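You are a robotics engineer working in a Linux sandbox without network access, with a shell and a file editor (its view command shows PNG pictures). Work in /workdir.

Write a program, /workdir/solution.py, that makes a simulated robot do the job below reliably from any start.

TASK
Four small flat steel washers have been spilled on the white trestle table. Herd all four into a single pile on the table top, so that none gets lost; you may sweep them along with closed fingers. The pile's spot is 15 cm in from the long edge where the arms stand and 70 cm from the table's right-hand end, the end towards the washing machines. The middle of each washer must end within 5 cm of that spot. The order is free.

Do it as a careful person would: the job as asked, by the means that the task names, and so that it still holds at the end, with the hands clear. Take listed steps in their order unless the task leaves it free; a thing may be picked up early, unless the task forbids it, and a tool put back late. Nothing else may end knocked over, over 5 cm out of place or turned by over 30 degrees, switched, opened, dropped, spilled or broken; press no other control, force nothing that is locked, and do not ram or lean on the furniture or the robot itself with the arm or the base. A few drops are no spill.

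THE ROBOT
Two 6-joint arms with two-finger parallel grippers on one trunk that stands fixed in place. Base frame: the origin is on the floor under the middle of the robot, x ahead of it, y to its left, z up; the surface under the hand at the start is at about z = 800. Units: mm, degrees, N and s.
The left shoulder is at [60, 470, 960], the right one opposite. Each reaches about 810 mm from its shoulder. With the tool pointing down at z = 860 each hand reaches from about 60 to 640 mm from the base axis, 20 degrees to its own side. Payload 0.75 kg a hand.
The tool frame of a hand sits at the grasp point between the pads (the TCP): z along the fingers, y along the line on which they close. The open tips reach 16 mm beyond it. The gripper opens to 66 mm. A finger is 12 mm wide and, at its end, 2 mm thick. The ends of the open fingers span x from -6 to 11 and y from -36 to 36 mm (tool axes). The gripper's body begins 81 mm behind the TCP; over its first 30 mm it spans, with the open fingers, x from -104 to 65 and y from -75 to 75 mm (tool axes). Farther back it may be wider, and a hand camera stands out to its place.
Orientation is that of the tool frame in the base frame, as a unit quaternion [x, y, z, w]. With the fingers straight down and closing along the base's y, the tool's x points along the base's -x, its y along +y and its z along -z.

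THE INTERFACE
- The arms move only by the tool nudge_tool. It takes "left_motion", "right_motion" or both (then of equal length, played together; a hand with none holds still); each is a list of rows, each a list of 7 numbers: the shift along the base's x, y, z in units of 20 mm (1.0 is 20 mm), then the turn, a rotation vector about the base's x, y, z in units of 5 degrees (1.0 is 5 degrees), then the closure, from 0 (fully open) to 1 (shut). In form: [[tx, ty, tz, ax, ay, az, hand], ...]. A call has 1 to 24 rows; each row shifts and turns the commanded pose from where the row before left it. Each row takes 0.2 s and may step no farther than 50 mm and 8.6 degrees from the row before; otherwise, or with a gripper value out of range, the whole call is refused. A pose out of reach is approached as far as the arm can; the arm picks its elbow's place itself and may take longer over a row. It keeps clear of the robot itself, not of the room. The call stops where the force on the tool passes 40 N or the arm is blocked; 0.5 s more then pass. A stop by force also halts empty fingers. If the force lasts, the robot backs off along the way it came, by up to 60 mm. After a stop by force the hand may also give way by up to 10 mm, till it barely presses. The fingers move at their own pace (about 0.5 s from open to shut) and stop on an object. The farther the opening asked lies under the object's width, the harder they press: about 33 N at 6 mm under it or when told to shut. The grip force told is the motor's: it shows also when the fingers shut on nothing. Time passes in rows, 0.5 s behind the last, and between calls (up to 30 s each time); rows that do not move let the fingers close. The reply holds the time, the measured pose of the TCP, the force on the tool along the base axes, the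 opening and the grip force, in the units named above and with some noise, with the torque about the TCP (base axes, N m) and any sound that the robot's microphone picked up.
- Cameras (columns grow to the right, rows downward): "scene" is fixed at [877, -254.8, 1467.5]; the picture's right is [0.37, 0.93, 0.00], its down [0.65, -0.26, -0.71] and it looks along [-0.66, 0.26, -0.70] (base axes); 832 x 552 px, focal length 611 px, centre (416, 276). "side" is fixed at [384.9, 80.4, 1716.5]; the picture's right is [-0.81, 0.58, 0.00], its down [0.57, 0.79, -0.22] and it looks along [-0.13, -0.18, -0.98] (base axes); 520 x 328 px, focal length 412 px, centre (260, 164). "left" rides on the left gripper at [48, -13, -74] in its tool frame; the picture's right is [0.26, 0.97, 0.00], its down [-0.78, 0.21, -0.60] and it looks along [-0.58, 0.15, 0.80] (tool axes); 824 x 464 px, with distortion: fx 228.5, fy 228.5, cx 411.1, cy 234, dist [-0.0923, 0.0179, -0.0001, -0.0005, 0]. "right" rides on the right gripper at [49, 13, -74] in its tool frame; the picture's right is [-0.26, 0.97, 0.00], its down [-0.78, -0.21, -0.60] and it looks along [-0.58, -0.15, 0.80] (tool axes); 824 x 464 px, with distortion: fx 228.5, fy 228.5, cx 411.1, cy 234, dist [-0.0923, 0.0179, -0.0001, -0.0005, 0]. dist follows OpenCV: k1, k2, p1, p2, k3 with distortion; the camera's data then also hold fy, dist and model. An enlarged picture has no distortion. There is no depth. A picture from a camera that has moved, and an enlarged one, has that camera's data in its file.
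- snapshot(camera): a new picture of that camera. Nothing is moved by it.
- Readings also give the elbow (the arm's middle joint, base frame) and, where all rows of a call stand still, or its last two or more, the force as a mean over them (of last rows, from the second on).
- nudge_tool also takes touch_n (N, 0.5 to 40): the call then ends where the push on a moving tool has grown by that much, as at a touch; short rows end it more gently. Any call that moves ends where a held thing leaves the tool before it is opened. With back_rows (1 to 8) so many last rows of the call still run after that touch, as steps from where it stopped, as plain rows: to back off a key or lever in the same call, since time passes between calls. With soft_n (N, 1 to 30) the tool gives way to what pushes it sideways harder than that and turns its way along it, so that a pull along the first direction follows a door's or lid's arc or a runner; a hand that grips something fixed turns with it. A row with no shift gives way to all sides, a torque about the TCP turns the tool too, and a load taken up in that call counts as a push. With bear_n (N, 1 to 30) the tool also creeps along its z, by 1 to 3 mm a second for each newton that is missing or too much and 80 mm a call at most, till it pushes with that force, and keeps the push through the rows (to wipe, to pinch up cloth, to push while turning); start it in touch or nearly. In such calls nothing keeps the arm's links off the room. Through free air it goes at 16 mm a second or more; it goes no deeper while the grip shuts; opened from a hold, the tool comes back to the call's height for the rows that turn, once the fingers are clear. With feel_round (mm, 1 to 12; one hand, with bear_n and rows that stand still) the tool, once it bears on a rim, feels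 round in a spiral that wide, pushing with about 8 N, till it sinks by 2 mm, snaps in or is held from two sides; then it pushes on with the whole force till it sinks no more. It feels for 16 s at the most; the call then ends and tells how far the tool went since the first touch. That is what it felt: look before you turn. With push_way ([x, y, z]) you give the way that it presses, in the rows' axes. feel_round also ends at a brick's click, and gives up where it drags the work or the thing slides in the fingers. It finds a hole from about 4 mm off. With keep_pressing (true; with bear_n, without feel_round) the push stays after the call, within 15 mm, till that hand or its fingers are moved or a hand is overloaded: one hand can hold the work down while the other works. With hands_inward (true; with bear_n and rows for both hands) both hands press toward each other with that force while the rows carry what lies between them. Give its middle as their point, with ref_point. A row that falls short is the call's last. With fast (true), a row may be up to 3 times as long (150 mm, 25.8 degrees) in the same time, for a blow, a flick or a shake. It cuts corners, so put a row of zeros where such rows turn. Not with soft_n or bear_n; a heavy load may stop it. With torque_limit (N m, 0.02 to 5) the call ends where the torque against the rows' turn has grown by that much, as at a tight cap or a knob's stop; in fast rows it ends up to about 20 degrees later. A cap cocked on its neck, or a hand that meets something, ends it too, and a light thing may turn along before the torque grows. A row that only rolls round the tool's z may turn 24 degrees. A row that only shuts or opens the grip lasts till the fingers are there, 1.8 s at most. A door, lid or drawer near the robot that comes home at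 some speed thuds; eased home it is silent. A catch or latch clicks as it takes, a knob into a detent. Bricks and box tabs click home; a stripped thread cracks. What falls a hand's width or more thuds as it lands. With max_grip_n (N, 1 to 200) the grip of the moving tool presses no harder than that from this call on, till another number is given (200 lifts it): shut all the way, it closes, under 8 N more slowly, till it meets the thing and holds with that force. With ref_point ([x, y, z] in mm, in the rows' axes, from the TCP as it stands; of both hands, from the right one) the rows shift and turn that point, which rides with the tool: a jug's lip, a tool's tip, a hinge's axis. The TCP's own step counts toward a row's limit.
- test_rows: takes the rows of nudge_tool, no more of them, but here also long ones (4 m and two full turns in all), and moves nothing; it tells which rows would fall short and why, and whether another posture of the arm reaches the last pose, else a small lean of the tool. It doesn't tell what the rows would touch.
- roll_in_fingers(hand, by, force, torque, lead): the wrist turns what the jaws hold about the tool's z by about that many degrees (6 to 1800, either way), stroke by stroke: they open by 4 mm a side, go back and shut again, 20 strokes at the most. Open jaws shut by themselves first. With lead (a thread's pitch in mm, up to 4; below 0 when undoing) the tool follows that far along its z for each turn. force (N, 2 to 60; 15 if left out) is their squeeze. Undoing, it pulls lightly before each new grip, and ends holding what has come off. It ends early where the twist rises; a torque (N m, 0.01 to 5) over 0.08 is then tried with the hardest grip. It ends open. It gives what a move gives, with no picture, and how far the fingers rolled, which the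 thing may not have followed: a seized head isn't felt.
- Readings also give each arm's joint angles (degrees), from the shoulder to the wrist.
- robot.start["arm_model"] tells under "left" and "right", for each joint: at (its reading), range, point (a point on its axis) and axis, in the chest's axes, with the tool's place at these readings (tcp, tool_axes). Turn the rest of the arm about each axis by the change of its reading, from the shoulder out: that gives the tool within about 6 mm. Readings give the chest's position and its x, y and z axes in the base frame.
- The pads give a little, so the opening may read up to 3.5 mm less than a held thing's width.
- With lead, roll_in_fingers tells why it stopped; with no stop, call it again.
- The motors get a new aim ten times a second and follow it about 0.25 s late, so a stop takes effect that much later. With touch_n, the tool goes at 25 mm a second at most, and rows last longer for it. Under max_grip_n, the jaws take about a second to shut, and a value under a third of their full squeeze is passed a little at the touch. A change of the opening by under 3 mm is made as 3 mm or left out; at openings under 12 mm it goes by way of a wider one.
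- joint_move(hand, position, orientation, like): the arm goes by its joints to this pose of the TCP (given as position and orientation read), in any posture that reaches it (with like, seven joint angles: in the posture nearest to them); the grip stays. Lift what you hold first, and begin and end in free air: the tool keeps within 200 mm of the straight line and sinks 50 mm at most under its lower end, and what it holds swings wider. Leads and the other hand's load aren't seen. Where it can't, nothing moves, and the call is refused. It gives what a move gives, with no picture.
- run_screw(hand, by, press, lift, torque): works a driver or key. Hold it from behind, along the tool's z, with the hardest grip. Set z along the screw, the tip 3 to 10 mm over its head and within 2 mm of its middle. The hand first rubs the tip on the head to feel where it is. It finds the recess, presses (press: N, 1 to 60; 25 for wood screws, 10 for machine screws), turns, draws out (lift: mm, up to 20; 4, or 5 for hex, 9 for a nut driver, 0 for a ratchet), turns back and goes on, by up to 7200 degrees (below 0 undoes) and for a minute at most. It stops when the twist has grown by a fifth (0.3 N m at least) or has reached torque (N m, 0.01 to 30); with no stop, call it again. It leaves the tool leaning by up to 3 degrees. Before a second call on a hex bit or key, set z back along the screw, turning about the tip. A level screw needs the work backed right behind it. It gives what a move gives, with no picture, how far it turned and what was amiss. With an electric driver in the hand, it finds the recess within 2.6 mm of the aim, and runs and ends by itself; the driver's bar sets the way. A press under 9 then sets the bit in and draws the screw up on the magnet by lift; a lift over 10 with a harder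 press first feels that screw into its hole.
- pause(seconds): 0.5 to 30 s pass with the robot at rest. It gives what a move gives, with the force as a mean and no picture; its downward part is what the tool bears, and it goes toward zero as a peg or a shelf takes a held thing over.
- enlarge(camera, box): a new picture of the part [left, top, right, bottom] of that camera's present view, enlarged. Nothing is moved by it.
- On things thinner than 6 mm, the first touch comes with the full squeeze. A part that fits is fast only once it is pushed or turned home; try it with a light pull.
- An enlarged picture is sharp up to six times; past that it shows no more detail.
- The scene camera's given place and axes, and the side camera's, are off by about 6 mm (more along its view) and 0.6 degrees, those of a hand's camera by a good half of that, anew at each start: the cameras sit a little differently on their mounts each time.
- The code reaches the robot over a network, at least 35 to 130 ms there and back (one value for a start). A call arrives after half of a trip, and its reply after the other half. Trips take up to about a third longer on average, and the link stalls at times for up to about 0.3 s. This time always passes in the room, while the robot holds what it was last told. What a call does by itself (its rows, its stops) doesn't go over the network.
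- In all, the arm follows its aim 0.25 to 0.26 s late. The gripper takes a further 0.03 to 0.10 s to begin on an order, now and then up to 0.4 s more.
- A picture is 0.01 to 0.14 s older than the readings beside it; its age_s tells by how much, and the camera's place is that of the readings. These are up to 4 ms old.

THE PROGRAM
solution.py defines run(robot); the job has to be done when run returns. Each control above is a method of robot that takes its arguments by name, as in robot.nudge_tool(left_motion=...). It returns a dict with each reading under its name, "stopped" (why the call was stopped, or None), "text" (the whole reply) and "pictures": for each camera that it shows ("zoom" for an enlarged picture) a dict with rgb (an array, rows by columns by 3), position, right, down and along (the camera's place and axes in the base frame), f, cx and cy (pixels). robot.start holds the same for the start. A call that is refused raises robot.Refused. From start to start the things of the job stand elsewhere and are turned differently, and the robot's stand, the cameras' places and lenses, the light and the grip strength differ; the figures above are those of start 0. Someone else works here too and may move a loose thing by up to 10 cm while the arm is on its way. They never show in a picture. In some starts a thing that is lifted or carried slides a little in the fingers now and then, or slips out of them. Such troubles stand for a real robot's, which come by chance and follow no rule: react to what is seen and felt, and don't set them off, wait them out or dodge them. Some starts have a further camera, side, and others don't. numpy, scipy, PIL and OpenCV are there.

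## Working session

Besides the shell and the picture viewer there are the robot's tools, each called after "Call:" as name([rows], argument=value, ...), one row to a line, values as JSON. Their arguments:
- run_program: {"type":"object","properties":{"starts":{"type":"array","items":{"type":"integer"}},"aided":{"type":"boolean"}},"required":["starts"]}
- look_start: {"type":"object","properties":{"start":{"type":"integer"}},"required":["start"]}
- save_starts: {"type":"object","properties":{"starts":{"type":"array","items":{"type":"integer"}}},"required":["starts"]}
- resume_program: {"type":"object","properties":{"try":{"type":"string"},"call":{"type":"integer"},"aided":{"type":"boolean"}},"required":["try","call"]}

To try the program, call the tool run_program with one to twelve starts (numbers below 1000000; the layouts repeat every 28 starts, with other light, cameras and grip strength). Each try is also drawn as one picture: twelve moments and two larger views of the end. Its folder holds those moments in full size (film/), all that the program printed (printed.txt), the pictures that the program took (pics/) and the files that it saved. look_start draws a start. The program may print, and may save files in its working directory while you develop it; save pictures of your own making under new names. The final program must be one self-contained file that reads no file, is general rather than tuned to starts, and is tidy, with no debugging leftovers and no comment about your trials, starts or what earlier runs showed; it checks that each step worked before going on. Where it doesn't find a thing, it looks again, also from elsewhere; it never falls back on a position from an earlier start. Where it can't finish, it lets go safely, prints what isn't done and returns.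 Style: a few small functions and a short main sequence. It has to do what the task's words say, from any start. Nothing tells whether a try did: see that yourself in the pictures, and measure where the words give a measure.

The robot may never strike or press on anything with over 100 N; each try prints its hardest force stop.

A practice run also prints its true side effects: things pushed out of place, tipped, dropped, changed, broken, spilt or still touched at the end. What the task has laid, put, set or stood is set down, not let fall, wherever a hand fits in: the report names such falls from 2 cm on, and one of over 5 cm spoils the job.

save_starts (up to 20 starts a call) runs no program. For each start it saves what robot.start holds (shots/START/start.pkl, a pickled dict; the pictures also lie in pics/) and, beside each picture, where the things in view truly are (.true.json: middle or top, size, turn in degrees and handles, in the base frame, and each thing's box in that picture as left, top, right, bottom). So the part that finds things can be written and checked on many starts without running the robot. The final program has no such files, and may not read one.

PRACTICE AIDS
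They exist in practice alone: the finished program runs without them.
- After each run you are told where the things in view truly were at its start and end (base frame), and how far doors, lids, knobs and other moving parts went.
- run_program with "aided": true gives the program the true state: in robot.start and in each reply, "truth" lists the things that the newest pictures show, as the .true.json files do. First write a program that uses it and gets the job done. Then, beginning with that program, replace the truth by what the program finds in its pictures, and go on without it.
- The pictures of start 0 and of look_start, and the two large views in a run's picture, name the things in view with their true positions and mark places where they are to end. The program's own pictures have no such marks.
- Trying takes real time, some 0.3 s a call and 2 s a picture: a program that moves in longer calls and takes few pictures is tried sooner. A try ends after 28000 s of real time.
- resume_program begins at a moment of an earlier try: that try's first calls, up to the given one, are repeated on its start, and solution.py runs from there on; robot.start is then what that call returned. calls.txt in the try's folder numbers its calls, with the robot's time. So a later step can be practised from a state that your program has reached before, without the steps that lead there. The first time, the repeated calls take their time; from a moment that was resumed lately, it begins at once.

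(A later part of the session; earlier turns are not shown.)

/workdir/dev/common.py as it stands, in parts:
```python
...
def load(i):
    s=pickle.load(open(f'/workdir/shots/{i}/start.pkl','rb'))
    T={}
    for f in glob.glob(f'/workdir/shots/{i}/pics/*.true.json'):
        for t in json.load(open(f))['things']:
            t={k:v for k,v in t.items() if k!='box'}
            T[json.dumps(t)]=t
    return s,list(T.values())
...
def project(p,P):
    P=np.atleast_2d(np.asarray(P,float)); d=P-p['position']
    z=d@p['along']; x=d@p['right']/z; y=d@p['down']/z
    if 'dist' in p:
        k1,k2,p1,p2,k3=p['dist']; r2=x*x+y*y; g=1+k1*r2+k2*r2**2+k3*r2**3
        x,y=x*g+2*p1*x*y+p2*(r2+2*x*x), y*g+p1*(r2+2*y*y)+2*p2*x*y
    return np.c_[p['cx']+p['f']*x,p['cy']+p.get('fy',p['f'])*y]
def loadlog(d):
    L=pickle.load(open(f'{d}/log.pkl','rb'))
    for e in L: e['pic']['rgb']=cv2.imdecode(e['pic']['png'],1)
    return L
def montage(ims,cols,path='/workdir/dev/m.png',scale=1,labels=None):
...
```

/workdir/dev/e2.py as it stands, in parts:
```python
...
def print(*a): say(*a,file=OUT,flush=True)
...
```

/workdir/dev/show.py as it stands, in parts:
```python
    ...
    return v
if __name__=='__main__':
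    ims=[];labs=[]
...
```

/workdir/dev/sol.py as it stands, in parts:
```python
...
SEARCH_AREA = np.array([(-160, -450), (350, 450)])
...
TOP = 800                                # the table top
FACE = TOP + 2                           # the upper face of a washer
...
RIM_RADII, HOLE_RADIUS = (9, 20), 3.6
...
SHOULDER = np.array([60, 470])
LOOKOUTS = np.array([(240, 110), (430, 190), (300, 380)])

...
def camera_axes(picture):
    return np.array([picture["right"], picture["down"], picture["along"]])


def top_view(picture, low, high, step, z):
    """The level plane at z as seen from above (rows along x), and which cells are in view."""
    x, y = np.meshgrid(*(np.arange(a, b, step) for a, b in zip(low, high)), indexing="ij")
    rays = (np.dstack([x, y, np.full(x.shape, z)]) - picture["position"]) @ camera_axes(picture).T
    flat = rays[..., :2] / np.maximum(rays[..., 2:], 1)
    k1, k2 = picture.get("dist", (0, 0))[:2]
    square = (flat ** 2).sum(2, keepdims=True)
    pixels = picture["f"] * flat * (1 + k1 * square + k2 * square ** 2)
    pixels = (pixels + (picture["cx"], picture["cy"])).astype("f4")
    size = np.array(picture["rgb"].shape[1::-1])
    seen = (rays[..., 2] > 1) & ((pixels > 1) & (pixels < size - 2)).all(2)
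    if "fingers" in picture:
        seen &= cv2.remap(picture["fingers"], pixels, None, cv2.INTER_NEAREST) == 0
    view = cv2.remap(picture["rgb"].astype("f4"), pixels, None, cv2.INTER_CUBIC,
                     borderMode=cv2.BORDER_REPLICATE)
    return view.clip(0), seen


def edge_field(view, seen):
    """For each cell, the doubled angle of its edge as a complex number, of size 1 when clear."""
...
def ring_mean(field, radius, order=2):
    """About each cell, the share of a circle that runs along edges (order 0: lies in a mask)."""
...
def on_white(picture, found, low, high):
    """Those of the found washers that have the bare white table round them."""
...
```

```bash
cd /workdir && cp dev/sol.py solution.py; for s in 22 27; do echo == $s; grep -v '^    ' runs/018_start$s/out.txt | grep -v 'slide\|count_pile' | cut -c1-200; done
```

```text
== 22
SPOT [358.06 -50.36] [600.0, -25.0, 800.0]
STRAYS [[483.0, -14.0], [218.0, -159.0], [282.0, 156.0], [596.0, -110.0]] true [[227.0, 100.0], [224.0, -163.0], [487.0, 22.0], [259.0, 165.0]]
12 herd/align/align/pin right tip [479.  -15.4 877.6] found [[490.48, 21.98, 15.23, 0.52]] true [[487.0, 22.0, 28.0]]
13 herd/align/align/pin right tip [491.7  20.  835.1] found [[486.98, 25.48, 12.85, 0.93]] true [[487.0, 22.0, 28.0]]
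14 herd/align/align/pin right tip [491.4  31.3 799.7] found [[484.9, 27.85, 12.85, 0.0]] true [[488.0, 23.0, 28.0]]
FIXED [] hand [484.9   27.85] true [[483.0, 18.0, 801.0, 28.0]]
FIXED [[488.9, 19.8, 13.2, 0.5]] hand [484.9   27.85] true [[483.0, 18.0, 801.0, 28.0]]
MISREADING [0. 8. 0.]
17 herd/pin right tip [479.  -14.4 878.4] found [[487.85, 11.16, 13.44, 0.74]] true [[483.0, 18.0, 28.0]]
18 herd/pin right tip [491.2   8.8 835.3] found [[483.85, 13.66, 12.85, 0.91]] true [[483.0, 18.0, 28.0]]
19 herd/pin right tip [486.1  18.2 800.2] found [[481.56, 16.23, 12.85, 0.0]] true [[485.0, 20.0, 28.0]]
25 herd/pin right tip [ 215.1 -163.7  889.5] found [[231.51, -167.93, 17.26, 0.92]] true [[224.0, -163.0, 34.0]]
26 herd/pin right tip [ 229.9 -166.7  836.4] found [] true [[275.0, -211.0, 34.0]]
28 herd/pin left tip [281.  153.3 882.6] found [[242.56, 158.79, 10.6, 0.96], [332.48, 212.05, 9.0, 0.43]] true [[227.0, 100.0, 22.0], [259.0, 165.0, 22.0]]
29 herd/pin left tip [245.3 159.8 835.5] found [[245.06, 167.29, 10.05, 0.96]] true [[227.0, 100.0, 22.0], [259.0, 165.0, 22.0]]
30 herd/pin left tip [244.4 166.1 799. ] found [[251.37, 170.07, 10.05, 0.0]] true [[260.0, 164.0, 22.0]]
31 herd/pin left tip [249.5 163.5 850.2] found [[244.96, 167.59, 10.05, 0.97]] true [[258.0, 167.0, 22.0]]
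32 herd/pin left tip [252.8 170.2 799.1] found [[252.31, 171.19, 10.05, 0.0]] true [[259.0, 166.0, 22.0]]
36 herd/pin right tip [330.5   8.  882.5] found [[338.89, 0.14, 11.38, 0.85], [363.24, -42.34, 13.76, 0.96]] true [[359.0, -37.0, 28.0], [334.0, 5.0, 22.0]]
37 herd/pin right tip [338.8   1.2 838. ] found [[335.89, 1.14, 11.8, 0.77]] true [[359.0, -37.0, 28.0], [334.0, 5.0, 22.0]]
38 herd/pin right tip [338.3   2.  798.5] found [[334.79, 2.46, 11.8, 0.0]] true [[335.0, 7.0, 22.0]]
46 herd/pin right tip [ 596.6 -113.8  876.6] found [[592.35, -97.01, 9.0, 0.43]] true []
47 herd/pin right tip [595.  -95.7 841.5] found [[589.85, -95.01, 9.0, 0.47]] true []
48 herd/pin right tip [587.4 -94.1 799.7] found [[585.45, -100.6, 9.0, 0.0]] true []
49 herd/pin right tip [593.7 -99.1 864.6] found [[590.95, -97.06, 9.0, 0.46]] true []
50 herd/pin right tip [ 590.7 -100.5  799.8] found [[588.69, -93.53, 9.0, 0.0]] true []
51 herd/pin right tip [590.4 -93.4 868.2] found [[591.65, -96.21, 9.0, 0.46]] true []
52 herd/pin right tip [588.4 -95.2 799.8] found [[585.87, -103.24, 9.0, 0.0]] true []
53 herd/pin right tip [ 590.  -100.9  852.7] found [[590.1, -96.46, 9.0, 0.47]] true []
54 herd/pin right tip [ 588.5 -100.7  800.2] found [] true []
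STRAYS [[279.0, -212.0], [600.0, -120.0], [584.0, -296.0]] true [[227.0, 100.0], [275.0, -211.0], [359.0, -37.0], [348.0, -61.0]]
64 herd/pin right tip [ 279.2 -208.6  885. ] found [[282.29, -218.48, 16.63, 0.7]] true [[275.0, -211.0, 34.0]]
65 herd/pin right tip [ 282.7 -217.4  833.8] found [[278.29, -216.48, 16.0, 0.77]] true [[275.0, -211.0, 34.0]]
66 herd/pin right tip [ 281.4 -216.8  800.4] found [[276.87, -214.78, 16.0, 0.0]] true [[275.0, -210.0, 34.0]]
75 herd/pin right tip [ 596.1 -126.7  877.2] found [[593.73, -96.69, 9.0, 0.44]] true []
76 herd/pin right tip [594.8 -94.9 835.1] found [] true []
STRAYS [[594.0, -124.0], [250.0, 88.0], [304.0, -42.0]] true [[227.0, 100.0], [344.0, -36.0], [371.0, -47.0], [348.0, -62.0]]
87 herd/pin right tip [ 591.6 -127.   877. ] found [[593.06, -97.65, 9.0, 0.44]] true []
88 herd/pin right tip [594.3 -98.5 834. ] found [[589.56, -95.65, 9.0, 0.46]] true []
89 herd/pin right tip [590.3 -92.9 799.8] found [[586.82, -100.91, 9.0, 0.0]] true []
90 herd/pin right tip [ 585.2 -102.3  842.8] found [[589.61, -96.75, 9.0, 0.46]] true []
91 herd/pin right tip [ 592.1 -102.6  800.2] found [[588.6, -94.1, 9.0, 0.0]] true []
92 herd/pin right tip [590.3 -93.8 870.6] found [[591.21, -96.4, 9.0, 0.48]] true []
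93 herd/pin right tip [585.2 -96.1 799.8] found [[585.7, -101.12, 9.0, 0.0]] true []
94 herd/pin right tip [586.6 -98.6 850.8] found [[590.16, -96.55, 9.0, 0.46]] true []
95 herd/pin right tip [ 589.9 -100.1  800.3] found [] true []
97 herd/pin right tip [249.5  85.6 881. ] found [[232.17, 95.19, 9.77, 0.94]] true [[227.0, 100.0, 22.0]]
98 herd/pin right tip [233.8  93.8 834.3] found [[227.67, 95.19, 10.4, 0.82]] true [[227.0, 100.0, 22.0]]
99 herd/pin right tip [228.5 100.9 797.5] found [[226.52, 97.43, 10.4, 0.0]] true [[228.0, 102.0, 22.0]]
RESULT [19. 16. 27. 14.] centre [ 6. -2.] spot err [ 8. -0.] mis 8.0 laps 3 t 459.5 calls 240 pics 107
== 27
SPOT [348.27  -8.27] [600.0, 25.0, 800.0]
STRAYS [[424.0, 94.0], [220.0, 147.0], [240.0, -201.0], [593.0, -29.0]] true [[226.0, 149.0], [239.0, -206.0], [432.0, 91.0], [299.0, 289.0]]
12 herd/pin left tip [424.8  93.  886.3] found [[430.39, 100.08, 13.05, 0.94]] true [[432.0, 91.0, 28.0]]
13 herd/pin left tip [427.9  99.  834.2] found [[432.39, 100.08, 13.2, 0.92]] true [[432.0, 91.0, 28.0]]
14 herd/pin left tip [434.2  99.8 800. ] found [[435.24, 98.29, 13.2, 0.0]] true [[434.0, 90.0, 28.0]]
16 herd/align/align/pin right tip [389.1  40.3 879.8] found [[392.84, 49.35, 14.31, 0.77]] true [[393.0, 41.0, 28.0]]
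17 herd/align/align/pin right tip [390.9  50.4 835.5] found [[390.84, 49.35, 14.25, 0.81]] true [[393.0, 41.0, 28.0]]
18 herd/align/align/pin right tip [393.5  53.9 800. ] found [[391.51, 49.87, 14.25, 0.0]] true [[394.0, 42.0, 28.0]]
FIXED [[382.9, 33.5, 14.5, 0.9]] hand [391.51  49.87] true [[392.0, 39.0, 801.0, 28.0]]
FIXED [] hand [391.51  49.87] true [[392.0, 39.0, 801.0, 28.0]]
MISREADING [ 0.   16.39  0.  ]
21 herd/pin right tip [387.7  37.7 878.4] found [[391.92, 32.27, 15.02, 0.77]] true [[392.0, 39.0, 28.0]]
22 herd/pin right tip [390.5  33.9 837.2] found [[390.42, 31.77, 14.95, 0.81]] true [[392.0, 39.0, 28.0]]
23 herd/pin right tip [392.2  35.4 799.4] found [[390.23, 31.39, 14.95, 0.0]] true [[393.0, 40.0, 28.0]]
29 herd/pin right tip [216.4 143.5 878. ] found [[222.19, 143.24, 10.89, 0.79]] true [[226.0, 149.0, 22.0]]
30 herd/pin right tip [223.5 143.  834.9] found [[220.19, 142.24, 10.75, 0.79]] true [[226.0, 149.0, 22.0]]
31 herd/pin right tip [222.5 146.5 798. ] found [[220.97, 142.5, 10.75, 0.0]] true [[226.0, 151.0, 22.0]]
38 herd/pin right tip [ 238.3 -205.   888.1] found [[238.84, -212.41, 17.31, 0.85]] true [[239.0, -206.0, 34.0]]
39 herd/pin right tip [ 237.7 -210.8  834.5] found [[236.34, -213.41, 17.4, 0.86]] true [[239.0, -206.0, 34.0]]
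40 herd/pin right tip [ 237.3 -213.6  800.1] found [[236.33, -213.65, 17.4, 0.0]] true [[239.0, -206.0, 34.0]]
49 herd/pin right tip [590.4 -34.1 874.6] found [[591.16, -52.18, 9.0, 0.45]] true []
50 herd/pin right tip [592.4 -48.9 842. ] found [[589.66, -51.18, 9.0, 0.47]] true []
51 herd/pin right tip [588.4 -51.9 802.2] found [] true []
52 herd/pin right tip [589.8 -49.6 847.4] found [[589.66, -51.68, 9.0, 0.48]] true []
53 herd/pin right tip [591.1 -47.5 802.5] found [[589.61, -50.99, 9.0, 0.0]] true []
STRAYS [[297.0, 296.0], [589.0, -33.0]] true [[339.0, 7.0], [365.0, -16.0], [363.0, 13.0], [299.0, 289.0]]
65 herd/pin left tip [299.4 293.3 885.3] found [[296.3, 296.94, 10.21, 0.93], [272.07, 306.74, 12.63, 0.45]] true [[299.0, 289.0, 22.0]]
66 herd/pin left tip [296.1 295.8 834.6] found [[298.3, 297.44, 10.4, 0.95]] true [[299.0, 289.0, 22.0]]
67 herd/pin left tip [300.2 297.3 799.8] found [[302.21, 297.28, 10.4, 0.0]] true [[300.0, 288.0, 22.0]]
72 herd/pin right tip [336.1  55.  878.6] found [[332.82, 41.51, 11.67, 0.77], [363.35, 8.25, 13.58, 0.79], [338.27, 0.62, 10.91, 0.81]] true [[339.0, 7.0, 22.0], [365.0, -16.0, 34.0], [363.0, 13.0, 2
73 herd/pin right tip [335.   44.8 840.2] found [[331.32, 40.51, 11.45, 0.75]] true [[339.0, 7.0, 22.0], [363.0, 13.0, 28.0], [334.0, 48.0, 22.0]]
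74 herd/pin right tip [331.3  40.8 798.1] found [[332.78, 40.28, 11.45, 0.0]] true [[335.0, 49.0, 22.0]]
RESULT [13. 23. 18. 18.] centre [ 2. -3.] spot err [-2. -8.] mis 16.4 laps 2 t 294.1 calls 156 pics 82
```

```bash
cd /workdir && python - <<'E'
import sys; sys.path.insert(0,'dev')
from common import *
import sol
L=loadlog('runs/018_start22')
ims=[];labs=[]
for i,e in enumerate(L[:8]):
    ims.append(cv2.resize(e['pic']['rgb'],(560,int(560*e['pic']['rgb'].shape[0]/e['pic']['rgb'].shape[1]))))
    k=560/e['pic']['rgb'].shape[1]
    for w in e['W']:
        u=project(e['pic'],w[:3])[0]*k
        if abs(u).max()<3000: cv2.circle(ims[-1],tuple(int(x) for x in u),14,(255,0,0))
    labs.append(f"{i} {e['cam']}")
ims.append(cv2.resize(L[47]['pic']['rgb'],(560,315))); labs.append('47')
montage(ims,3,labels=labs)
E
```

```text
(no output)
```

View /workdir/dev/m.png

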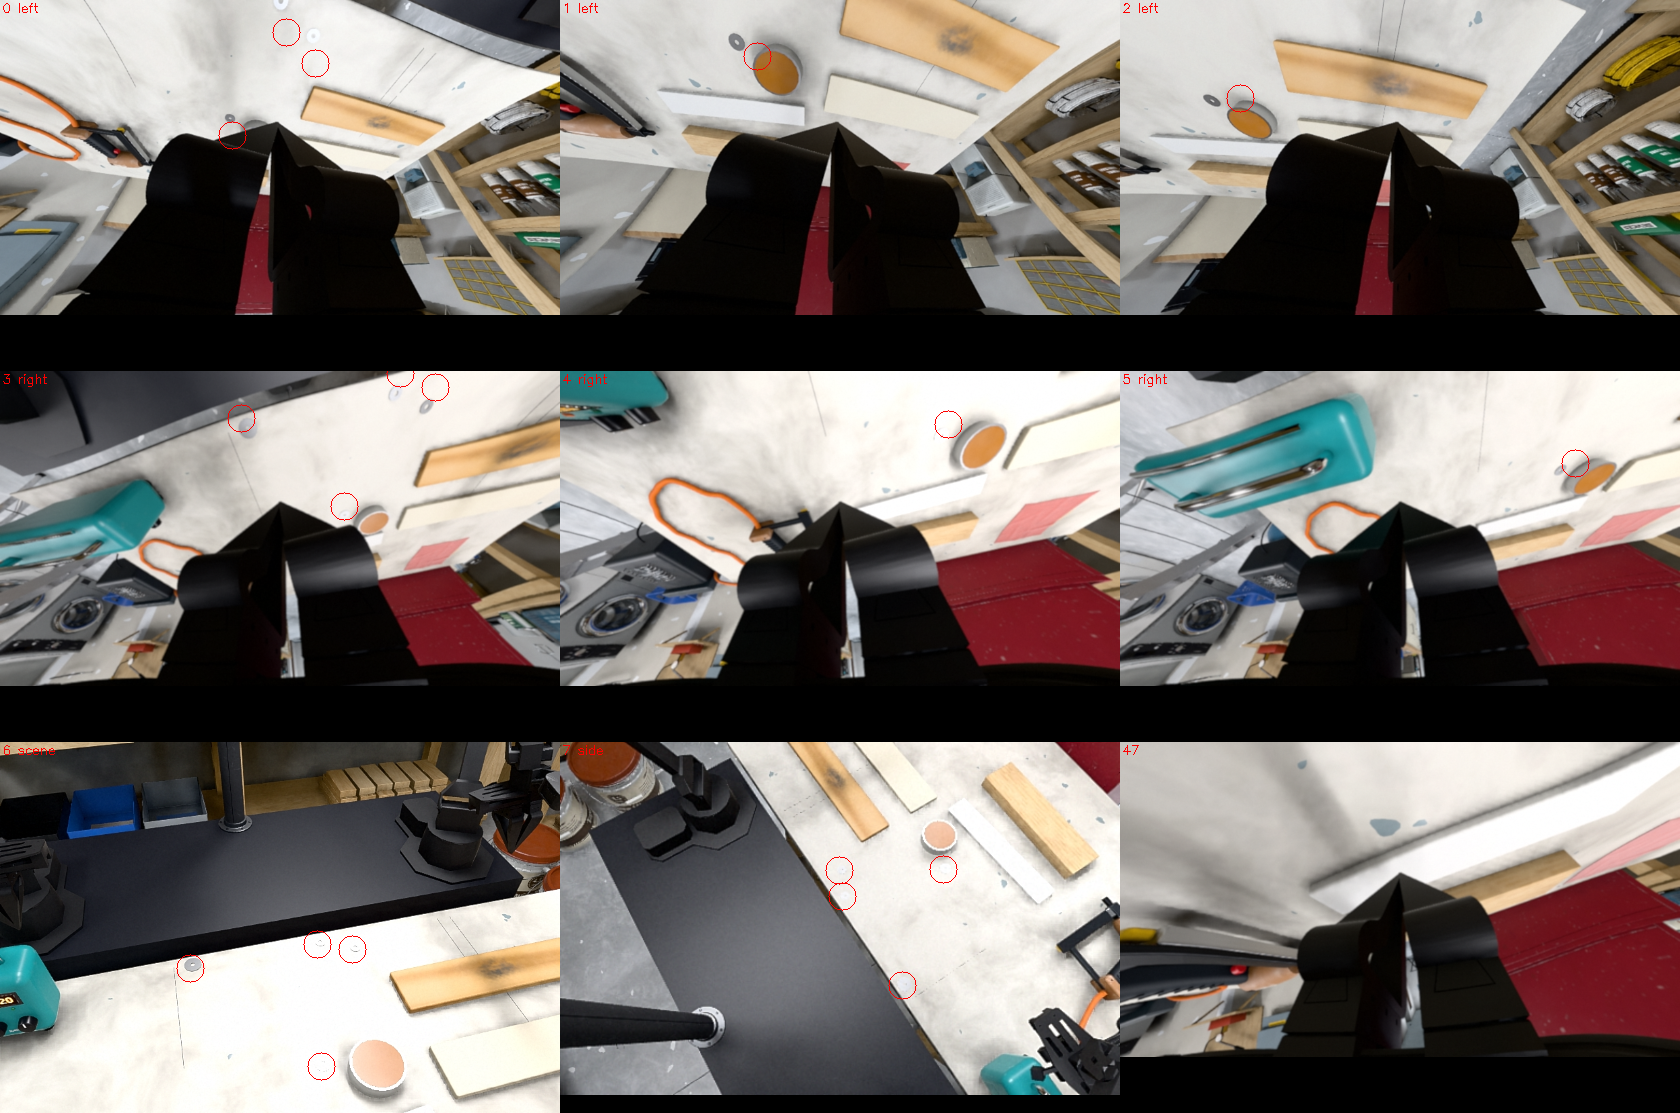

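```bash
cd /workdir && cat > dev/stat5.py <<'E'
import sys,glob,pickle,numpy as np
from numpy.linalg import norm
np.set_printoptions(precision=2,suppress=True,linewidth=200)
S={}
for d in sorted(glob.glob('runs/009*')+glob.glob('runs/01[0124568]*')):
    for i,e in enumerate(pickle.load(open(d+'/log.pkl','rb'))):
        if 'tip' not in e or e['touching'] or not len(e['W']): continue
        kind='count' if 'count' in e['label'] else 'hover' if e['tip'][2]>872 else 'low'
        for f in e['found']:
            dist=norm(e['W'][:,:2]-f[:2],axis=1); ok=dist.min()<(32 if kind!='count' else 30) and abs(e['W'][dist<35,3]/2-f[2]).min()<3
            S.setdefault((kind,bool(ok)),[]).append((round(f[3],2),round(f[2],1),d[5:],i))
for k,v in sorted(S.items()):
    v.sort(reverse=not k[1]); print(k,len(v),[tuple(map(lambda x:x if isinstance(x,(str,int)) else float(x),a)) for a in v[:10]])
E
python dev/stat5.py
```

```text
('count', True) 505 [(0.47, 9.7, '009_start10', 45), (0.52, 12.3, '009_start10', 45), (0.54, 10.1, '016_start91', 66), (0.54, 10.5, '015_start69', 70), (0.54, 10.8, '018_start22', 106), (0.55, 13.3, '010_start17', 58), (0.56, 10.8, '012_start45', 84), (0.57, 10.4, '018_start27', 81), (0.58, 10.4, '012_start35', 82), (0.58, 10.8, '010_start36', 73)]
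('hover', False) 16 [(0.55, 9.0, '014_start58', 46), (0.47, 9.0, '011_start7', 69), (0.46, 9.0, '012_start35', 66), (0.46, 9.0, '012_start19', 58), (0.45, 12.6, '018_start27', 65), (0.45, 9.0, '018_start27', 49), (0.44, 9.0, '018_start22', 87), (0.44, 9.0, '018_start22', 75), (0.44, 9.0, '011_start14', 34), (0.43, 11.0, '010_start31', 28)]
('hover', True) 397 [(0.43, 9.0, '009_start10', 24), (0.44, 12.8, '009_start10', 37), (0.52, 15.2, '018_start22', 12), (0.57, 9.0, '010_start29', 54), (0.59, 10.9, '015_start63', 62), (0.59, 16.6, '012_start42', 73), (0.6, 11.1, '012_start42', 75), (0.61, 10.5, '009_start16', 50), (0.61, 11.2, '015_start38', 40), (0.62, 11.6, '009_start10', 52)]
('low', False) 19 [(0.53, 11.8, '012_start32', 18), (0.52, 9.0, '014_start58', 47), (0.48, 9.0, '018_start27', 52), (0.48, 9.0, '018_start22', 92), (0.48, 9.0, '012_start45', 72), (0.47, 9.0, '018_start27', 50), (0.47, 9.0, '018_start22', 53), (0.47, 9.0, '018_start22', 47), (0.46, 9.7, '016_start13', 34), (0.46, 9.0, '018_start22', 94)]
('low', True) 308 [(0.45, 16.0, '012_start42', 76), (0.46, 9.0, '009_start10', 53), (0.51, 9.0, '009_start10', 25), (0.57, 10.0, '009_start10', 25), (0.57, 13.2, '015_start64', 70), (0.58, 10.0, '010_start41', 31), (0.6, 12.1, '009_start10', 53), (0.63, 11.1, '015_start38', 41), (0.64, 12.8, '009_start10', 38), (0.65, 10.7, '012_start42', 76)]
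```

```bash
cd /workdir && cat > dev/stat6.py <<'E'
import sys,glob; sys.path.insert(0,'/workdir/dev')
from common import *
import sol
from sol import *
from multiprocessing import Pool
np.set_printoptions(precision=2,suppress=True,linewidth=200)
def parts(picture, low, high, least):
    step = np.clip(0.8 * (picture["position"][2] - TOP) / picture["f"], 0.5, 1.5)
    view, seen = top_view(picture, low, high, step, FACE)
    edges = edge_field(view, seen)
    radii = np.arange(*RIM_RADII, 0.7 * step)
    rims = np.array([ring_mean(edges, radius / step) for radius in radii])
    hole = ndimage.maximum_filter(ring_mean(edges, HOLE_RADIUS / step), 3)
    score = (2 * rims.max(0) + hole) / 3
    peaks = (score > least) & (score == ndimage.maximum_filter(score, 2 * int(12 / step) + 1))
    return np.c_[low + step * np.argwhere(peaks), radii[rims.argmax(0)][peaks], score[peaks], rims.max(0)[peaks], hole[peaks]]
def one(d):
    cv2.setNumThreads(1)
    out=[]
    txt=open(d+'/out.txt').read()
    for i,e in enumerate(loadlog(d)):
        if not len(e['W']): continue
        if 'tip' in e and not e['touching'] and e['found']:
            p=dict(e['pic']); p['position']=p['position']+e['shift']@camera_axes(p); p['fingers']=cv2.imdecode(e['fingers'],0)
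            kind='count' if 'count' in e['label'] else 'hover' if e['tip'][2]>872 else 'low'
            F=parts(p,e['tip'][:2]-70,e['tip'][:2]+70,0.42)
            F=F[norm(F[:,:2]-e['tip'][:2],axis=1)<45]
        elif 'survey' in e['label'] and i<8:
            p=e['pic']; kind='far-'+('hand' if e['cam'] in('left','right') else e['cam'])
            lo,hi=np.array([350,-30])+SEARCH_AREA
            F=parts(p,lo,hi,0.5); 
            if len(F): F=np.array([f for f in F if len(on_white(p,f[None,:4],lo,hi))]).reshape(-1,6)
        else: continue
        for f in F:
            dist=norm(e['W'][:,:2]-f[:2],axis=1); lim=55 if kind=='far-hand' else 35
            ok=dist.min()<lim and abs(e['W'][dist<lim,3]/2-f[2]).min()<3.5
            out.append((kind,bool(ok),f,d[5:],i))
    return out
if __name__=='__main__':
    with Pool(6) as P: R=sum(P.map(one,sorted(glob.glob('runs/009*')+glob.glob('runs/01[0124568]*'))),[])
    pickle.dump(R,open('dev/stat6.pkl','wb'))
    for kind in sorted({r[0] for r in R}):
        for ok in (True,False):
            A=np.array([r[2] for r in R if r[0]==kind and r[1]==ok]).reshape(-1,6)
            if len(A): print(kind,ok,len(A),'hole pct',np.percentile(A[:,5],[0,1,5,25,50,75,95,100]),'score',np.percentile(A[:,3],[0,5,50,95,100]), 'hole<.25:',(A[:,5]<.25).sum(),'<.35',(A[:,5]<.35).sum())
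E
nproc; time python dev/stat6.py
```

```text
2
count True 505 hole pct [0.27 0.34 0.44 0.6  0.78 0.87 0.94 0.96] score [0.47 0.6  0.78 0.9  0.94] hole<.25: 0 <.35 7
far-hand True 536 hole pct [0.17 0.33 0.47 0.71 0.81 0.85 0.87 0.89] score [0.5  0.62 0.88 0.94 0.95] hole<.25: 2 <.35 8
far-hand False 297 hole pct [0.23 0.27 0.31 0.39 0.46 0.61 0.84 0.88] score [0.5  0.51 0.57 0.88 0.93] hole<.25: 2 <.35 34
far-scene True 160 hole pct [0.34 0.36 0.42 0.69 0.77 0.85 0.89 0.9 ] score [0.51 0.55 0.85 0.94 0.95] hole<.25: 0 <.35 2
far-scene False 19 hole pct [0.2  0.21 0.28 0.3  0.37 0.71 0.81 0.82] score [0.51 0.51 0.55 0.83 0.87] hole<.25: 1 <.35 8
far-side True 119 hole pct [0.37 0.46 0.52 0.65 0.71 0.74 0.77 0.81] score [0.5  0.55 0.78 0.89 0.91] hole<.25: 0 <.35 0
far-side False 58 hole pct [0.28 0.3  0.35 0.39 0.44 0.62 0.72 0.78] score [0.5  0.51 0.57 0.61 0.62] hole<.25: 0 <.35 4
hover True 311 hole pct [0.21 0.33 0.41 0.6  0.79 0.91 0.95 0.96] score [0.43 0.68 0.82 0.96 0.97] hole<.25: 1 <.35 6
hover False 6 hole pct [-0.01 -0.01 -0.    0.01  0.01  0.01  0.02  0.02] score [0.43 0.43 0.43 0.45 0.45] hole<.25: 6 <.35 6
low True 323 hole pct [0.36 0.38 0.45 0.6  0.79 0.92 0.96 0.97] score [0.45 0.69 0.84 0.97 0.98] hole<.25: 0 <.35 0
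low False 21 hole pct [-0.01 -0.01  0.01  0.04  0.09  0.31  0.46  0.53] score [0.42 0.43 0.47 0.54 0.55] hole<.25: 14 <.35 18
real	4m15.550s
user	8m9.983s
sys	0m10.326s
```

```bash
cd /workdir && cp dev/sol.py dev/sol_v3.py && python - <<'E'
s=open('dev/sol.py').read()
def rep(a,b):
    global s
    assert s.count(a)==1,a; s=s.replace(a,b)
rep("""    peaks = (score > least) & (score == ndimage.maximum_filter(score, 2 * int(12 / step) + 1))
""","""    peaks = score == ndimage.maximum_filter(score, 2 * int(12 / step) + 1)
    peaks &= (score > least) & (hole > 0.2)
""")
rep("LOOKOUTS = np.array([(240, 110), (430, 190), (300, 380)])","LOOKOUTS = np.array([(190, 140), (280, 100), (430, 190), (300, 380)])")
open('dev/sol.py','w').write(s)
E
cat dev/sol.py dev/harness.py > solution.py
```

```text
(no output)
```

Call:
run_program(starts=[22,27,10,63], aided=true)

```text
start 22: the program ran to its end; ended at 307 s after 237 calls; force stops 0; side effects: none; picture: runs/019_start22/film.png
truly, at the start (base frame, mm): fender washer middle [227.0, 100.0, 801.0], turned -87.0 degrees; trestle table top [600.0, -25.0, 800.0], turned -90.0 degrees; fender washer middle [224.0, -163.0, 801.0], turned -104.0 degrees; fender washer middle [487.0, 22.0, 801.0], turned -11.0 degrees; fender washer middle [259.0, 165.0, 801.0], turned 26.0 degrees; wax tin middle [520.0, 100.0, 814.0], turned -90.0 degrees; oak sill middle [390.0, 400.0, 808.0], turned -90.0 degrees; primed baseboard middle [550.0, 400.0, 808.0], turned -90.0 degrees; magazine catch middle [574.0, -293.0, 830.0], slid to -0.0 (shut 0.0, open 4.0); radio tuning knob middle [333.0, -433.0, 856.0], turned to 0.0 degrees (shut 0.0, open 270.0); door casing piece middle [635.0, -12.0, 807.0],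 turned -86.0 degrees; nailer magazine middle [642.0, -293.0, 842.0], slid to 0.1 (shut 0.0, open 70.0); radio volume knob middle [331.0, -479.0, 856.0], turned to 0.0 degrees (shut 0.0, open 270.0); radio middle [278.0, -530.0, 896.0], turned 88.0 degrees; casing backing block middle [770.0, 0.0, 819.0], turned -90.0 degrees
truly, at the end (base frame, mm): fender washer middle [347.0, -49.0, 801.0], turned -84.0 degrees; trestle table top [600.0, -25.0, 800.0], turned -90.0 degrees; fender washer middle [338.0, -76.0, 801.0], turned -106.0 degrees; fender washer middle [372.0, -44.0, 801.0], turned 0.0 degrees; fender washer middle [364.0, -67.0, 801.0], turned 28.0 degrees; radio tuning knob middle [333.0, -433.0, 856.0], turned to 0.0 degrees (shut 0.0, open 270.0); radio volume knob middle [331.0, -479.0, 856.0], turned to 0.0 degrees (shut 0.0, open 270.0); radio middle [278.0, -530.0, 896.0], turned 88.0 degrees; oak sill middle [390.0, 400.0, 808.0], turned -90.0 degrees; primed baseboard middle [550.0, 400.0, 808.0], turned -90.0 degrees; nailer magazine middle [642.0, -293.0, 842.0], slid to 0.1 (shut 0.0, open 70.0); wax tin middle [520.0, 100.0, 814.0], turned -90.0 degrees
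truly, parts that move: magazine catch slides from 0 (shut) to 4 (open) mm: -0 at the start, -0 to -0 on the way, -0 at the end; radio tuning knob turns from 0 (shut) to 270 (open) degrees: 0 at the start, 0 to 0 on the way, 0 at the end; nailer magazine slides from 0 (shut) to 70 (open) mm: 0.1 at the start, 0.1 to 0.1 on the way, 0.1 at the end; radio volume knob turns from 0 (shut) to 270 (open) degrees: 0 at the start, 0 to 0 on the way, 0 at the end; nailer nose slides from 0 (shut) to 6 (open) mm: -0 at the start, -0 to -0 on the way, -0 at the end; compressor fan turns from 0 (shut) to 360 (open) degrees: 0 at the start, 0 to 0 on the way, 0 at the end; nailer trigger slides from 0 (shut) to 6 (open) mm: -0 at the start, -0 to -0 on the way, -0 at the end
herd: no washer is seen near [243. 158.]
Done: all four washers lie in the pile.
RESULT [ 3. 29. 23. 22.] centre [ 5. -9.] spot err [ 8. -1.] mis 0.0 laps 2 t 306.4 calls 157 pics 79

start 27: the program ran to its end; ended at 269 s after 218 calls; force stops 0; side effects: none; picture: runs/019_start27/film.png
truly, at the start (base frame, mm): fender washer middle [226.0, 149.0, 801.0], turned 153.0 degrees; trestle table top [600.0, 25.0, 800.0], turned -90.0 degrees; fender washer middle [239.0, -206.0, 801.0], turned -66.0 degrees; fender washer middle [432.0, 91.0, 801.0], turned 13.0 degrees; fender washer middle [299.0, 289.0, 801.0], turned 129.0 degrees; magazine catch middle [574.0, -243.0, 830.0], slid to -0.0 (shut 0.0, open 4.0); radio tuning knob middle [333.0, -383.0, 856.0], turned to 0.0 degrees (shut 0.0, open 270.0); wax tin middle [549.0, 150.0, 814.0], turned -90.0 degrees; oak sill middle [419.0, 450.0, 808.0], turned -90.0 degrees; nailer magazine middle [642.0, -243.0, 842.0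], slid to 0.1 (shut 0.0, open 70.0); radio volume knob middle [331.0, -429.0, 856.0], turned to 0.0 degrees (shut 0.0, open 270.0); door casing piece middle [664.0, 38.0, 807.0], turned -86.0 degrees; primed baseboard middle [579.0, 450.0, 808.0], turned -90.0 degrees; radio middle [278.0, -480.0, 896.0], turned 88.0 degrees
truly, at the end (base frame, mm): fender washer middle [340.0, -13.0, 801.0], turned 156.0 degrees; trestle table top [600.0, 25.0, 800.0], turned -90.0 degrees; fender washer middle [336.0, 16.0, 801.0], turned -62.0 degrees; fender washer middle [365.0, 13.0, 801.0], turned 21.0 degrees; fender washer middle [362.0, -11.0, 801.0], turned 132.0 degrees; radio tuning knob middle [333.0, -383.0, 856.0], turned to 0.0 degrees (shut 0.0, open 270.0); radio middle [278.0, -480.0, 896.0], turned 88.0 degrees; oak sill middle [419.0, 450.0, 808.0], turned -90.0 degrees; magazine catch middle [574.0, -243.0, 830.0], slid to -0.0 (shut 0.0, open 4.0); primed baseboard middle [579.0, 450.0, 808.0], turned -90.0 degrees; wax tin middle [549.0, 150.0, 814.0], turned -90.0 degrees; nailer magazine middle [642.0, -243.0, 842.0], slid to 0.1 (shut 0.0, open 70.0)
truly, parts that move: magazine catch slides from 0 (shut) to 4 (open) mm: -0 at the start, -0 to -0 on the way, -0 at the end; radio tuning knob turns from 0 (shut) to 270 (open) degrees: 0 at the start, 0 to 0 on the way, 0 at the end; nailer magazine slides from 0 (shut) to 70 (open) mm: 0.1 at the start, 0.1 to 0.1 on the way, 0.1 at the end; radio volume knob turns from 0 (shut) to 270 (open) degrees: 0 at the start, 0 to 0 on the way, 0 at the end; nailer trigger slides from 0 (shut) to 6 (open) mm: -0 at the start, -0 to -0 on the way, -0 at the end; nailer nose slides from 0 (shut) to 6 (open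) mm: -0 at the start, -0 to -0 on the way, -0 at the end; compressor fan turns from 0 (shut) to 360 (open) degrees: 0 at the start, 0 to 0 on the way, 0 at the end
Done: all four washers lie in the pile.
RESULT [16. 21. 20. 16.] centre [1. 1.] spot err [-1. -8.] mis 16.8 laps 1 t 268.8 calls 143 pics 74

start 10: the program ran to its end; ended at 328 s after 261 calls; force stops 0; side effects: none; picture: runs/019_start10/film.png
truly, at the start (base frame, mm): fender washer middle [375.0, 130.0, 801.0], turned 115.0 degrees; trestle table top [600.0, 25.0, 800.0], turned -90.0 degrees; fender washer middle [392.0, -96.0, 801.0], turned -67.0 degrees; fender washer middle [456.0, 93.0, 801.0], turned 175.0 degrees; fender washer middle [428.0, 219.0, 801.0], turned -173.0 degrees; radio tuning knob middle [333.0, -383.0, 856.0], turned to 0.0 degrees (shut 0.0, open 270.0); magazine catch middle [574.0, -243.0, 830.0], slid to -0.0 (shut 0.0, open 4.0); oak sill middle [514.0, 450.0, 808.0], turned -90.0 degrees; radio volume knob middle [331.0, -429.0, 856.0], turned to 0.0 degrees (shut 0.0, open 270.0); wax tin middle [644.0, 150.0, 814.0], turned -90.0 degrees; nailer magazine middle [642.0, -243.0, 842.0], slid to 0.1 (shut 0.0, open 70.0); radio middle [278.0, -480.0, 896.0], turned 88.0 degrees; primed baseboard middle [674.0, 450.0, 808.0], turned -90.0 degrees
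truly, at the end (base frame, mm): fender washer middle [344.0, -8.0, 801.0], turned 107.0 degrees; trestle table top [600.0, 25.0, 800.0], turned -90.0 degrees; fender washer middle [370.0, -12.0, 801.0], turned -72.0 degrees; fender washer middle [363.0, 17.0, 801.0], turned -175.0 degrees; fender washer middle [338.0, 13.0, 801.0], turned -173.0 degrees; radio middle [278.0, -480.0, 896.0], turned 88.0 degrees; radio tuning knob middle [333.0, -383.0, 856.0], turned to 0.0 degrees (shut 0.0, open 270.0); radio volume knob middle [331.0, -429.0, 856.0], turned to 0.0 degrees (shut 0.0, open 270.0); oak sill middle [514.0, 450.0, 808.0], turned -90.0 degrees; magazine catch middle [574.0, -243.0, 830.0], slid to -0.0 (shut 0.0, open 4.0); nailer magazine middle [642.0, -243.0, 842.0], slid to 0.1 (shut 0.0, open 70.0)
truly, parts that move: radio tuning knob turns from 0 (shut) to 270 (open) degrees: 0 at the start, 0 to 0 on the way, 0 at the end; magazine catch slides from 0 (shut) to 4 (open) mm: -0 at the start, -0 to -0 on the way, -0 at the end; radio volume knob turns from 0 (shut) to 270 (open) degrees: 0 at the start, 0 to 0 on the way, 0 at the end; nailer magazine slides from 0 (shut) to 70 (open) mm: 0.1 at the start, 0.1 to 0.1 on the way, 0.1 at the end; nailer trigger slides from 0 (shut) to 6 (open) mm: -0 at the start, -0 to -0 on the way, -0 at the end; nailer nose slides from 0 (shut) to 6 (open) mm: -0 at the start, -0 to -0 on the way, -0 at the end; compressor fan turns from 0 (shut) to 360 (open) degrees: 0 at the start, 0 to 0 on the way, 0 at the end
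herd: no washer is seen near [362.  64.]
herd: no washer is seen near [458.  99.]
herd: no washer is seen near [584. -43.]
Done: all four washers lie in the pile.
RESULT [10. 23. 21. 18.] centre [4. 2.] spot err [-2.  1.] mis 7.3 laps 2 t 327.8 calls 176 pics 84

start 63: the program ran to its end; ended at 357 s after 285 calls; force stops 0; side effects: none; picture: runs/019_start63/film.png
truly, at the start (base frame, mm): fender washer middle [260.0, 124.0, 801.0], turned -26.0 degrees; trestle table top [600.0, -25.0, 800.0], turned -90.0 degrees; fender washer middle [305.0, -249.0, 801.0], turned 165.0 degrees; fender washer middle [503.0, 102.0, 801.0], turned 155.0 degrees; fender washer middle [393.0, 248.0, 801.0], turned -97.0 degrees; wax tin middle [600.0, 142.0, 814.0], turned -90.0 degrees; oak sill middle [470.0, 442.0, 808.0], turned -90.0 degrees; primed baseboard middle [630.0, 442.0, 808.0], turned -90.0 degrees; door casing piece middle [715.0, 30.0, 807.0], turned -86.0 degrees; radio tuning knob middle [333.0, -433.0, 856.0], turned to 0.0 degrees (shut 0.0, open 270.0); magazine catch middle [574.0, -293.0, 830.0], slid to -0.0 (shut 0.0, open 4.0)
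truly, at the end (base frame, mm): fender washer middle [357.0, -54.0, 801.0], turned -20.0 degrees; trestle table top [600.0, -25.0, 800.0], turned -90.0 degrees; fender washer middle [330.0, -79.0, 801.0], turned 162.0 degrees; fender washer middle [334.0, -46.0, 801.0], turned 165.0 degrees; fender washer middle [357.0, -75.0, 801.0], turned -93.0 degrees; radio tuning knob middle [333.0, -433.0, 856.0], turned to 0.0 degrees (shut 0.0, open 270.0); radio middle [278.0, -530.0, 896.0], turned 88.0 degrees; oak sill middle [470.0, 442.0, 808.0], turned -90.0 degrees; magazine catch middle [574.0, -293.0, 830.0], slid to -0.0 (shut 0.0, open 4.0); nailer magazine middle [642.0, -293.0, 842.0], slid to 0.1 (shut 0.0, open 70.0); primed baseboard middle [630.0, 442.0, 808.0], turned -90.0 degrees
truly, parts that move: radio tuning knob turns from 0 (shut) to 270 (open) degrees: 0 at the start, 0 to 0 on the way, 0 at the end; magazine catch slides from 0 (shut) to 4 (open) mm: -0 at the start, -0 to -0 on the way, -0 at the end; nailer magazine slides from 0 (shut) to 70 (open) mm: 0.1 at the start, 0.1 to 0.1 on the way, 0.1 at the end; nailer nose slides from 0 (shut) to 6 (open) mm: -0 at the start, -0 to -0 on the way, -0 at the end; radio volume knob turns from 0 (shut) to 270 (open) degrees: 0 at the start, 0 to 0 on the way, 0 at the end; nailer trigger slides from 0 (shut) to 6 (open) mm: -0 at the start, -0 to -0 on the way, -0 at the end; compressor fan turns from 0 (shut) to 360 (open) degrees: 0 at the start, 0 to 0 on the way, 0 at the end
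herd: something tall stands at [411. 302.]
herd: no washer is seen near [407. 283.]
herd: no washer is seen near [ 548. -110.]
herd: something tall stands at [411. 289.]
Done: all four washers lie in the pile.
RESULT [ 8. 35. 16. 26.] centre [ -6. -14.] spot err [-12. -11.] mis 12.5 laps 3 t 356.5 calls 187 pics 97
```

```bash
cd /workdir && cp dev/sol.py solution.py; for s in 22 27 10 63; do echo == $s; grep 'STRAYS\|FIXED\|RESULT' runs/019_start$s/out.txt | cut -c1-220; done; grep 'survey' runs/019_start22/out.txt | head -14 | cut -c1-170
```

```text
== 22
STRAYS [[483.0, -14.0], [240.0, -161.0], [283.0, 157.0], [220.0, 150.0]] true [[227.0, 100.0], [224.0, -163.0], [487.0, 22.0], [259.0, 165.0]]
FIXED [] hand [485.47  27.44] true [[485.0, 19.0, 801.0, 28.0]]
FIXED [] hand [485.47  27.44] true [[485.0, 19.0, 801.0, 28.0]]
STRAYS [[261.0, 101.0], [598.0, -107.0]] true [[347.0, -49.0], [343.0, -76.0], [371.0, -49.0], [300.0, 114.0]]
RESULT [ 3. 29. 23. 22.] centre [ 5. -9.] spot err [ 8. -1.] mis 0.0 laps 2 t 306.4 calls 157 pics 79
== 27
STRAYS [[427.0, 96.0], [221.0, 157.0], [242.0, -198.0], [293.0, 297.0]] true [[226.0, 149.0], [239.0, -206.0], [432.0, 91.0], [299.0, 289.0]]
FIXED [[380.6, 31.9, 13.9, 0.9]] hand [390.    50.59] true [[391.0, 37.0, 801.0, 28.0]]
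FIXED [[392.5, 44.1, 14.3, 0.6]] hand [390.    50.59] true [[391.0, 37.0, 801.0, 28.0]]
RESULT [16. 21. 20. 16.] centre [1. 1.] spot err [-1. -8.] mis 16.8 laps 1 t 268.8 calls 143 pics 74
== 10
STRAYS [[384.0, -91.0], [370.0, 135.0], [447.0, 99.0], [425.0, 223.0]] true [[375.0, 130.0], [392.0, -96.0], [456.0, 93.0], [428.0, 219.0]]
FIXED [[392.2, -98.1, 17.0, 0.9]] hand [391.44 -93.71] true [[391.0, -100.0, 801.0, 34.0]]
FIXED [[386.4, -100.2, 17.4, 0.9]] hand [391.44 -93.71] true [[391.0, -100.0, 801.0, 34.0]]
STRAYS [[345.0, 68.0], [331.0, 69.0], [566.0, -34.0]] true [[340.0, 63.0], [365.0, -11.0], [355.0, 17.0], [361.0, 61.0]]
RESULT [10. 23. 21. 18.] centre [4. 2.] spot err [-2.  1.] mis 7.3 laps 2 t 327.8 calls 176 pics 84
== 63
STRAYS [[283.0, -217.0], [250.0, 123.0], [484.0, 88.0], [411.0, 302.0]] true [[260.0, 124.0], [305.0, -249.0], [503.0, 102.0], [393.0, 248.0]]
FIXED [] hand [ 297.06 -238.05] true [[304.0, -251.0, 801.0, 34.0]]
FIXED [[314.6, -250.6, 17.4, 0.9]] hand [ 297.06 -238.05] true [[304.0, -251.0, 801.0, 34.0]]
STRAYS [[407.0, 283.0], [548.0, -110.0]] true [[359.0, -61.0], [330.0, -79.0], [337.0, -50.0], [393.0, 248.0]]
STRAYS [[411.0, 289.0], [379.0, 236.0], [547.0, -109.0]] true [[359.0, -61.0], [330.0, -79.0], [337.0, -50.0], [393.0, 248.0]]
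RESULT [ 8. 35. 16. 26.] centre [ -6. -14.] spot err [-12. -11.] mis 12.5 laps 3 t 356.5 calls 187 pics 97
    survey/park/travel right [ 334. -114. 1035.] err [  0.8   0.1 -14.9] lean [-0.18  0.02] F [ 0. -1. -9.]
    survey/park/travel right [ 334. -114. 1035.] err [0.8 1.6 0.2] lean [-0.2 -0. ] F [  0.  -1. -10.]
    survey/park/travel right [ 300. -380. 1035.] err [ 2.6  1.5 21. ] lean [-0.22 -0.03] F [12.  6.  5.]
    survey/look_round/travel left [ 383.  167. 1035.] err [  1.8  -1.2 -14. ] lean [-0.18 -0.02] F [ 2. -1. -8.]
    survey/look_round/travel left [ 383.  167. 1035.] err [ 0.6 -0.3  0.4] lean [-0.2 -0. ] F [ 3. -2. -7.]
    survey/look_round/travel left [ 190.  140. 1035.] err [ 0.6 -2.5  9.7] lean [-0.22  0.01] F [  5. -15.   4.]
    survey/look_round/travel left [ 280.  100. 1035.] err [-4.6  5.1  8.1] lean [-0.21  0.03] F [-7. 14. -8.]
    survey/look_round/travel left [ 430.  190. 1035.] err [ 1.  -1.9 -0.1] lean [-0.2  0. ] F [-14.  11.  -8.]
    survey/look_round/travel left [ 300.  380. 1035.] err [ 2.6 -1.7 -0.7] lean [-0.18 -0.  ] F [10. -6.  4.]
    survey/look_round/travel right [ 190. -140. 1035.] err [-1.4 -2.8 -0.3] lean [-0.21 -0.  ] F [ -3. -14.  -8.]
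    survey/look_round/travel right [ 280. -100. 1035.] err [-1.8  2.8 -0.5] lean [-0.2  0. ] F [ -9. -16.  -9.]
    survey/look_round/travel right [ 430. -190. 1035.] err [ 0.2 -1.8 -1.7] lean [-0.19 -0.  ] F [-16. -13.  -8.]
    survey/look_round/travel right [ 300. -380. 1035.] err [5.5 1.2 3.1] lean [-0.19 -0.  ] F [13.  6.  6.]
    survey/park/travel right [ 365.  -47. 1035.] err [ 3.   4.1 -9.3] lean [-0.27 -0.07] F [ 6.  7. -3.]
```

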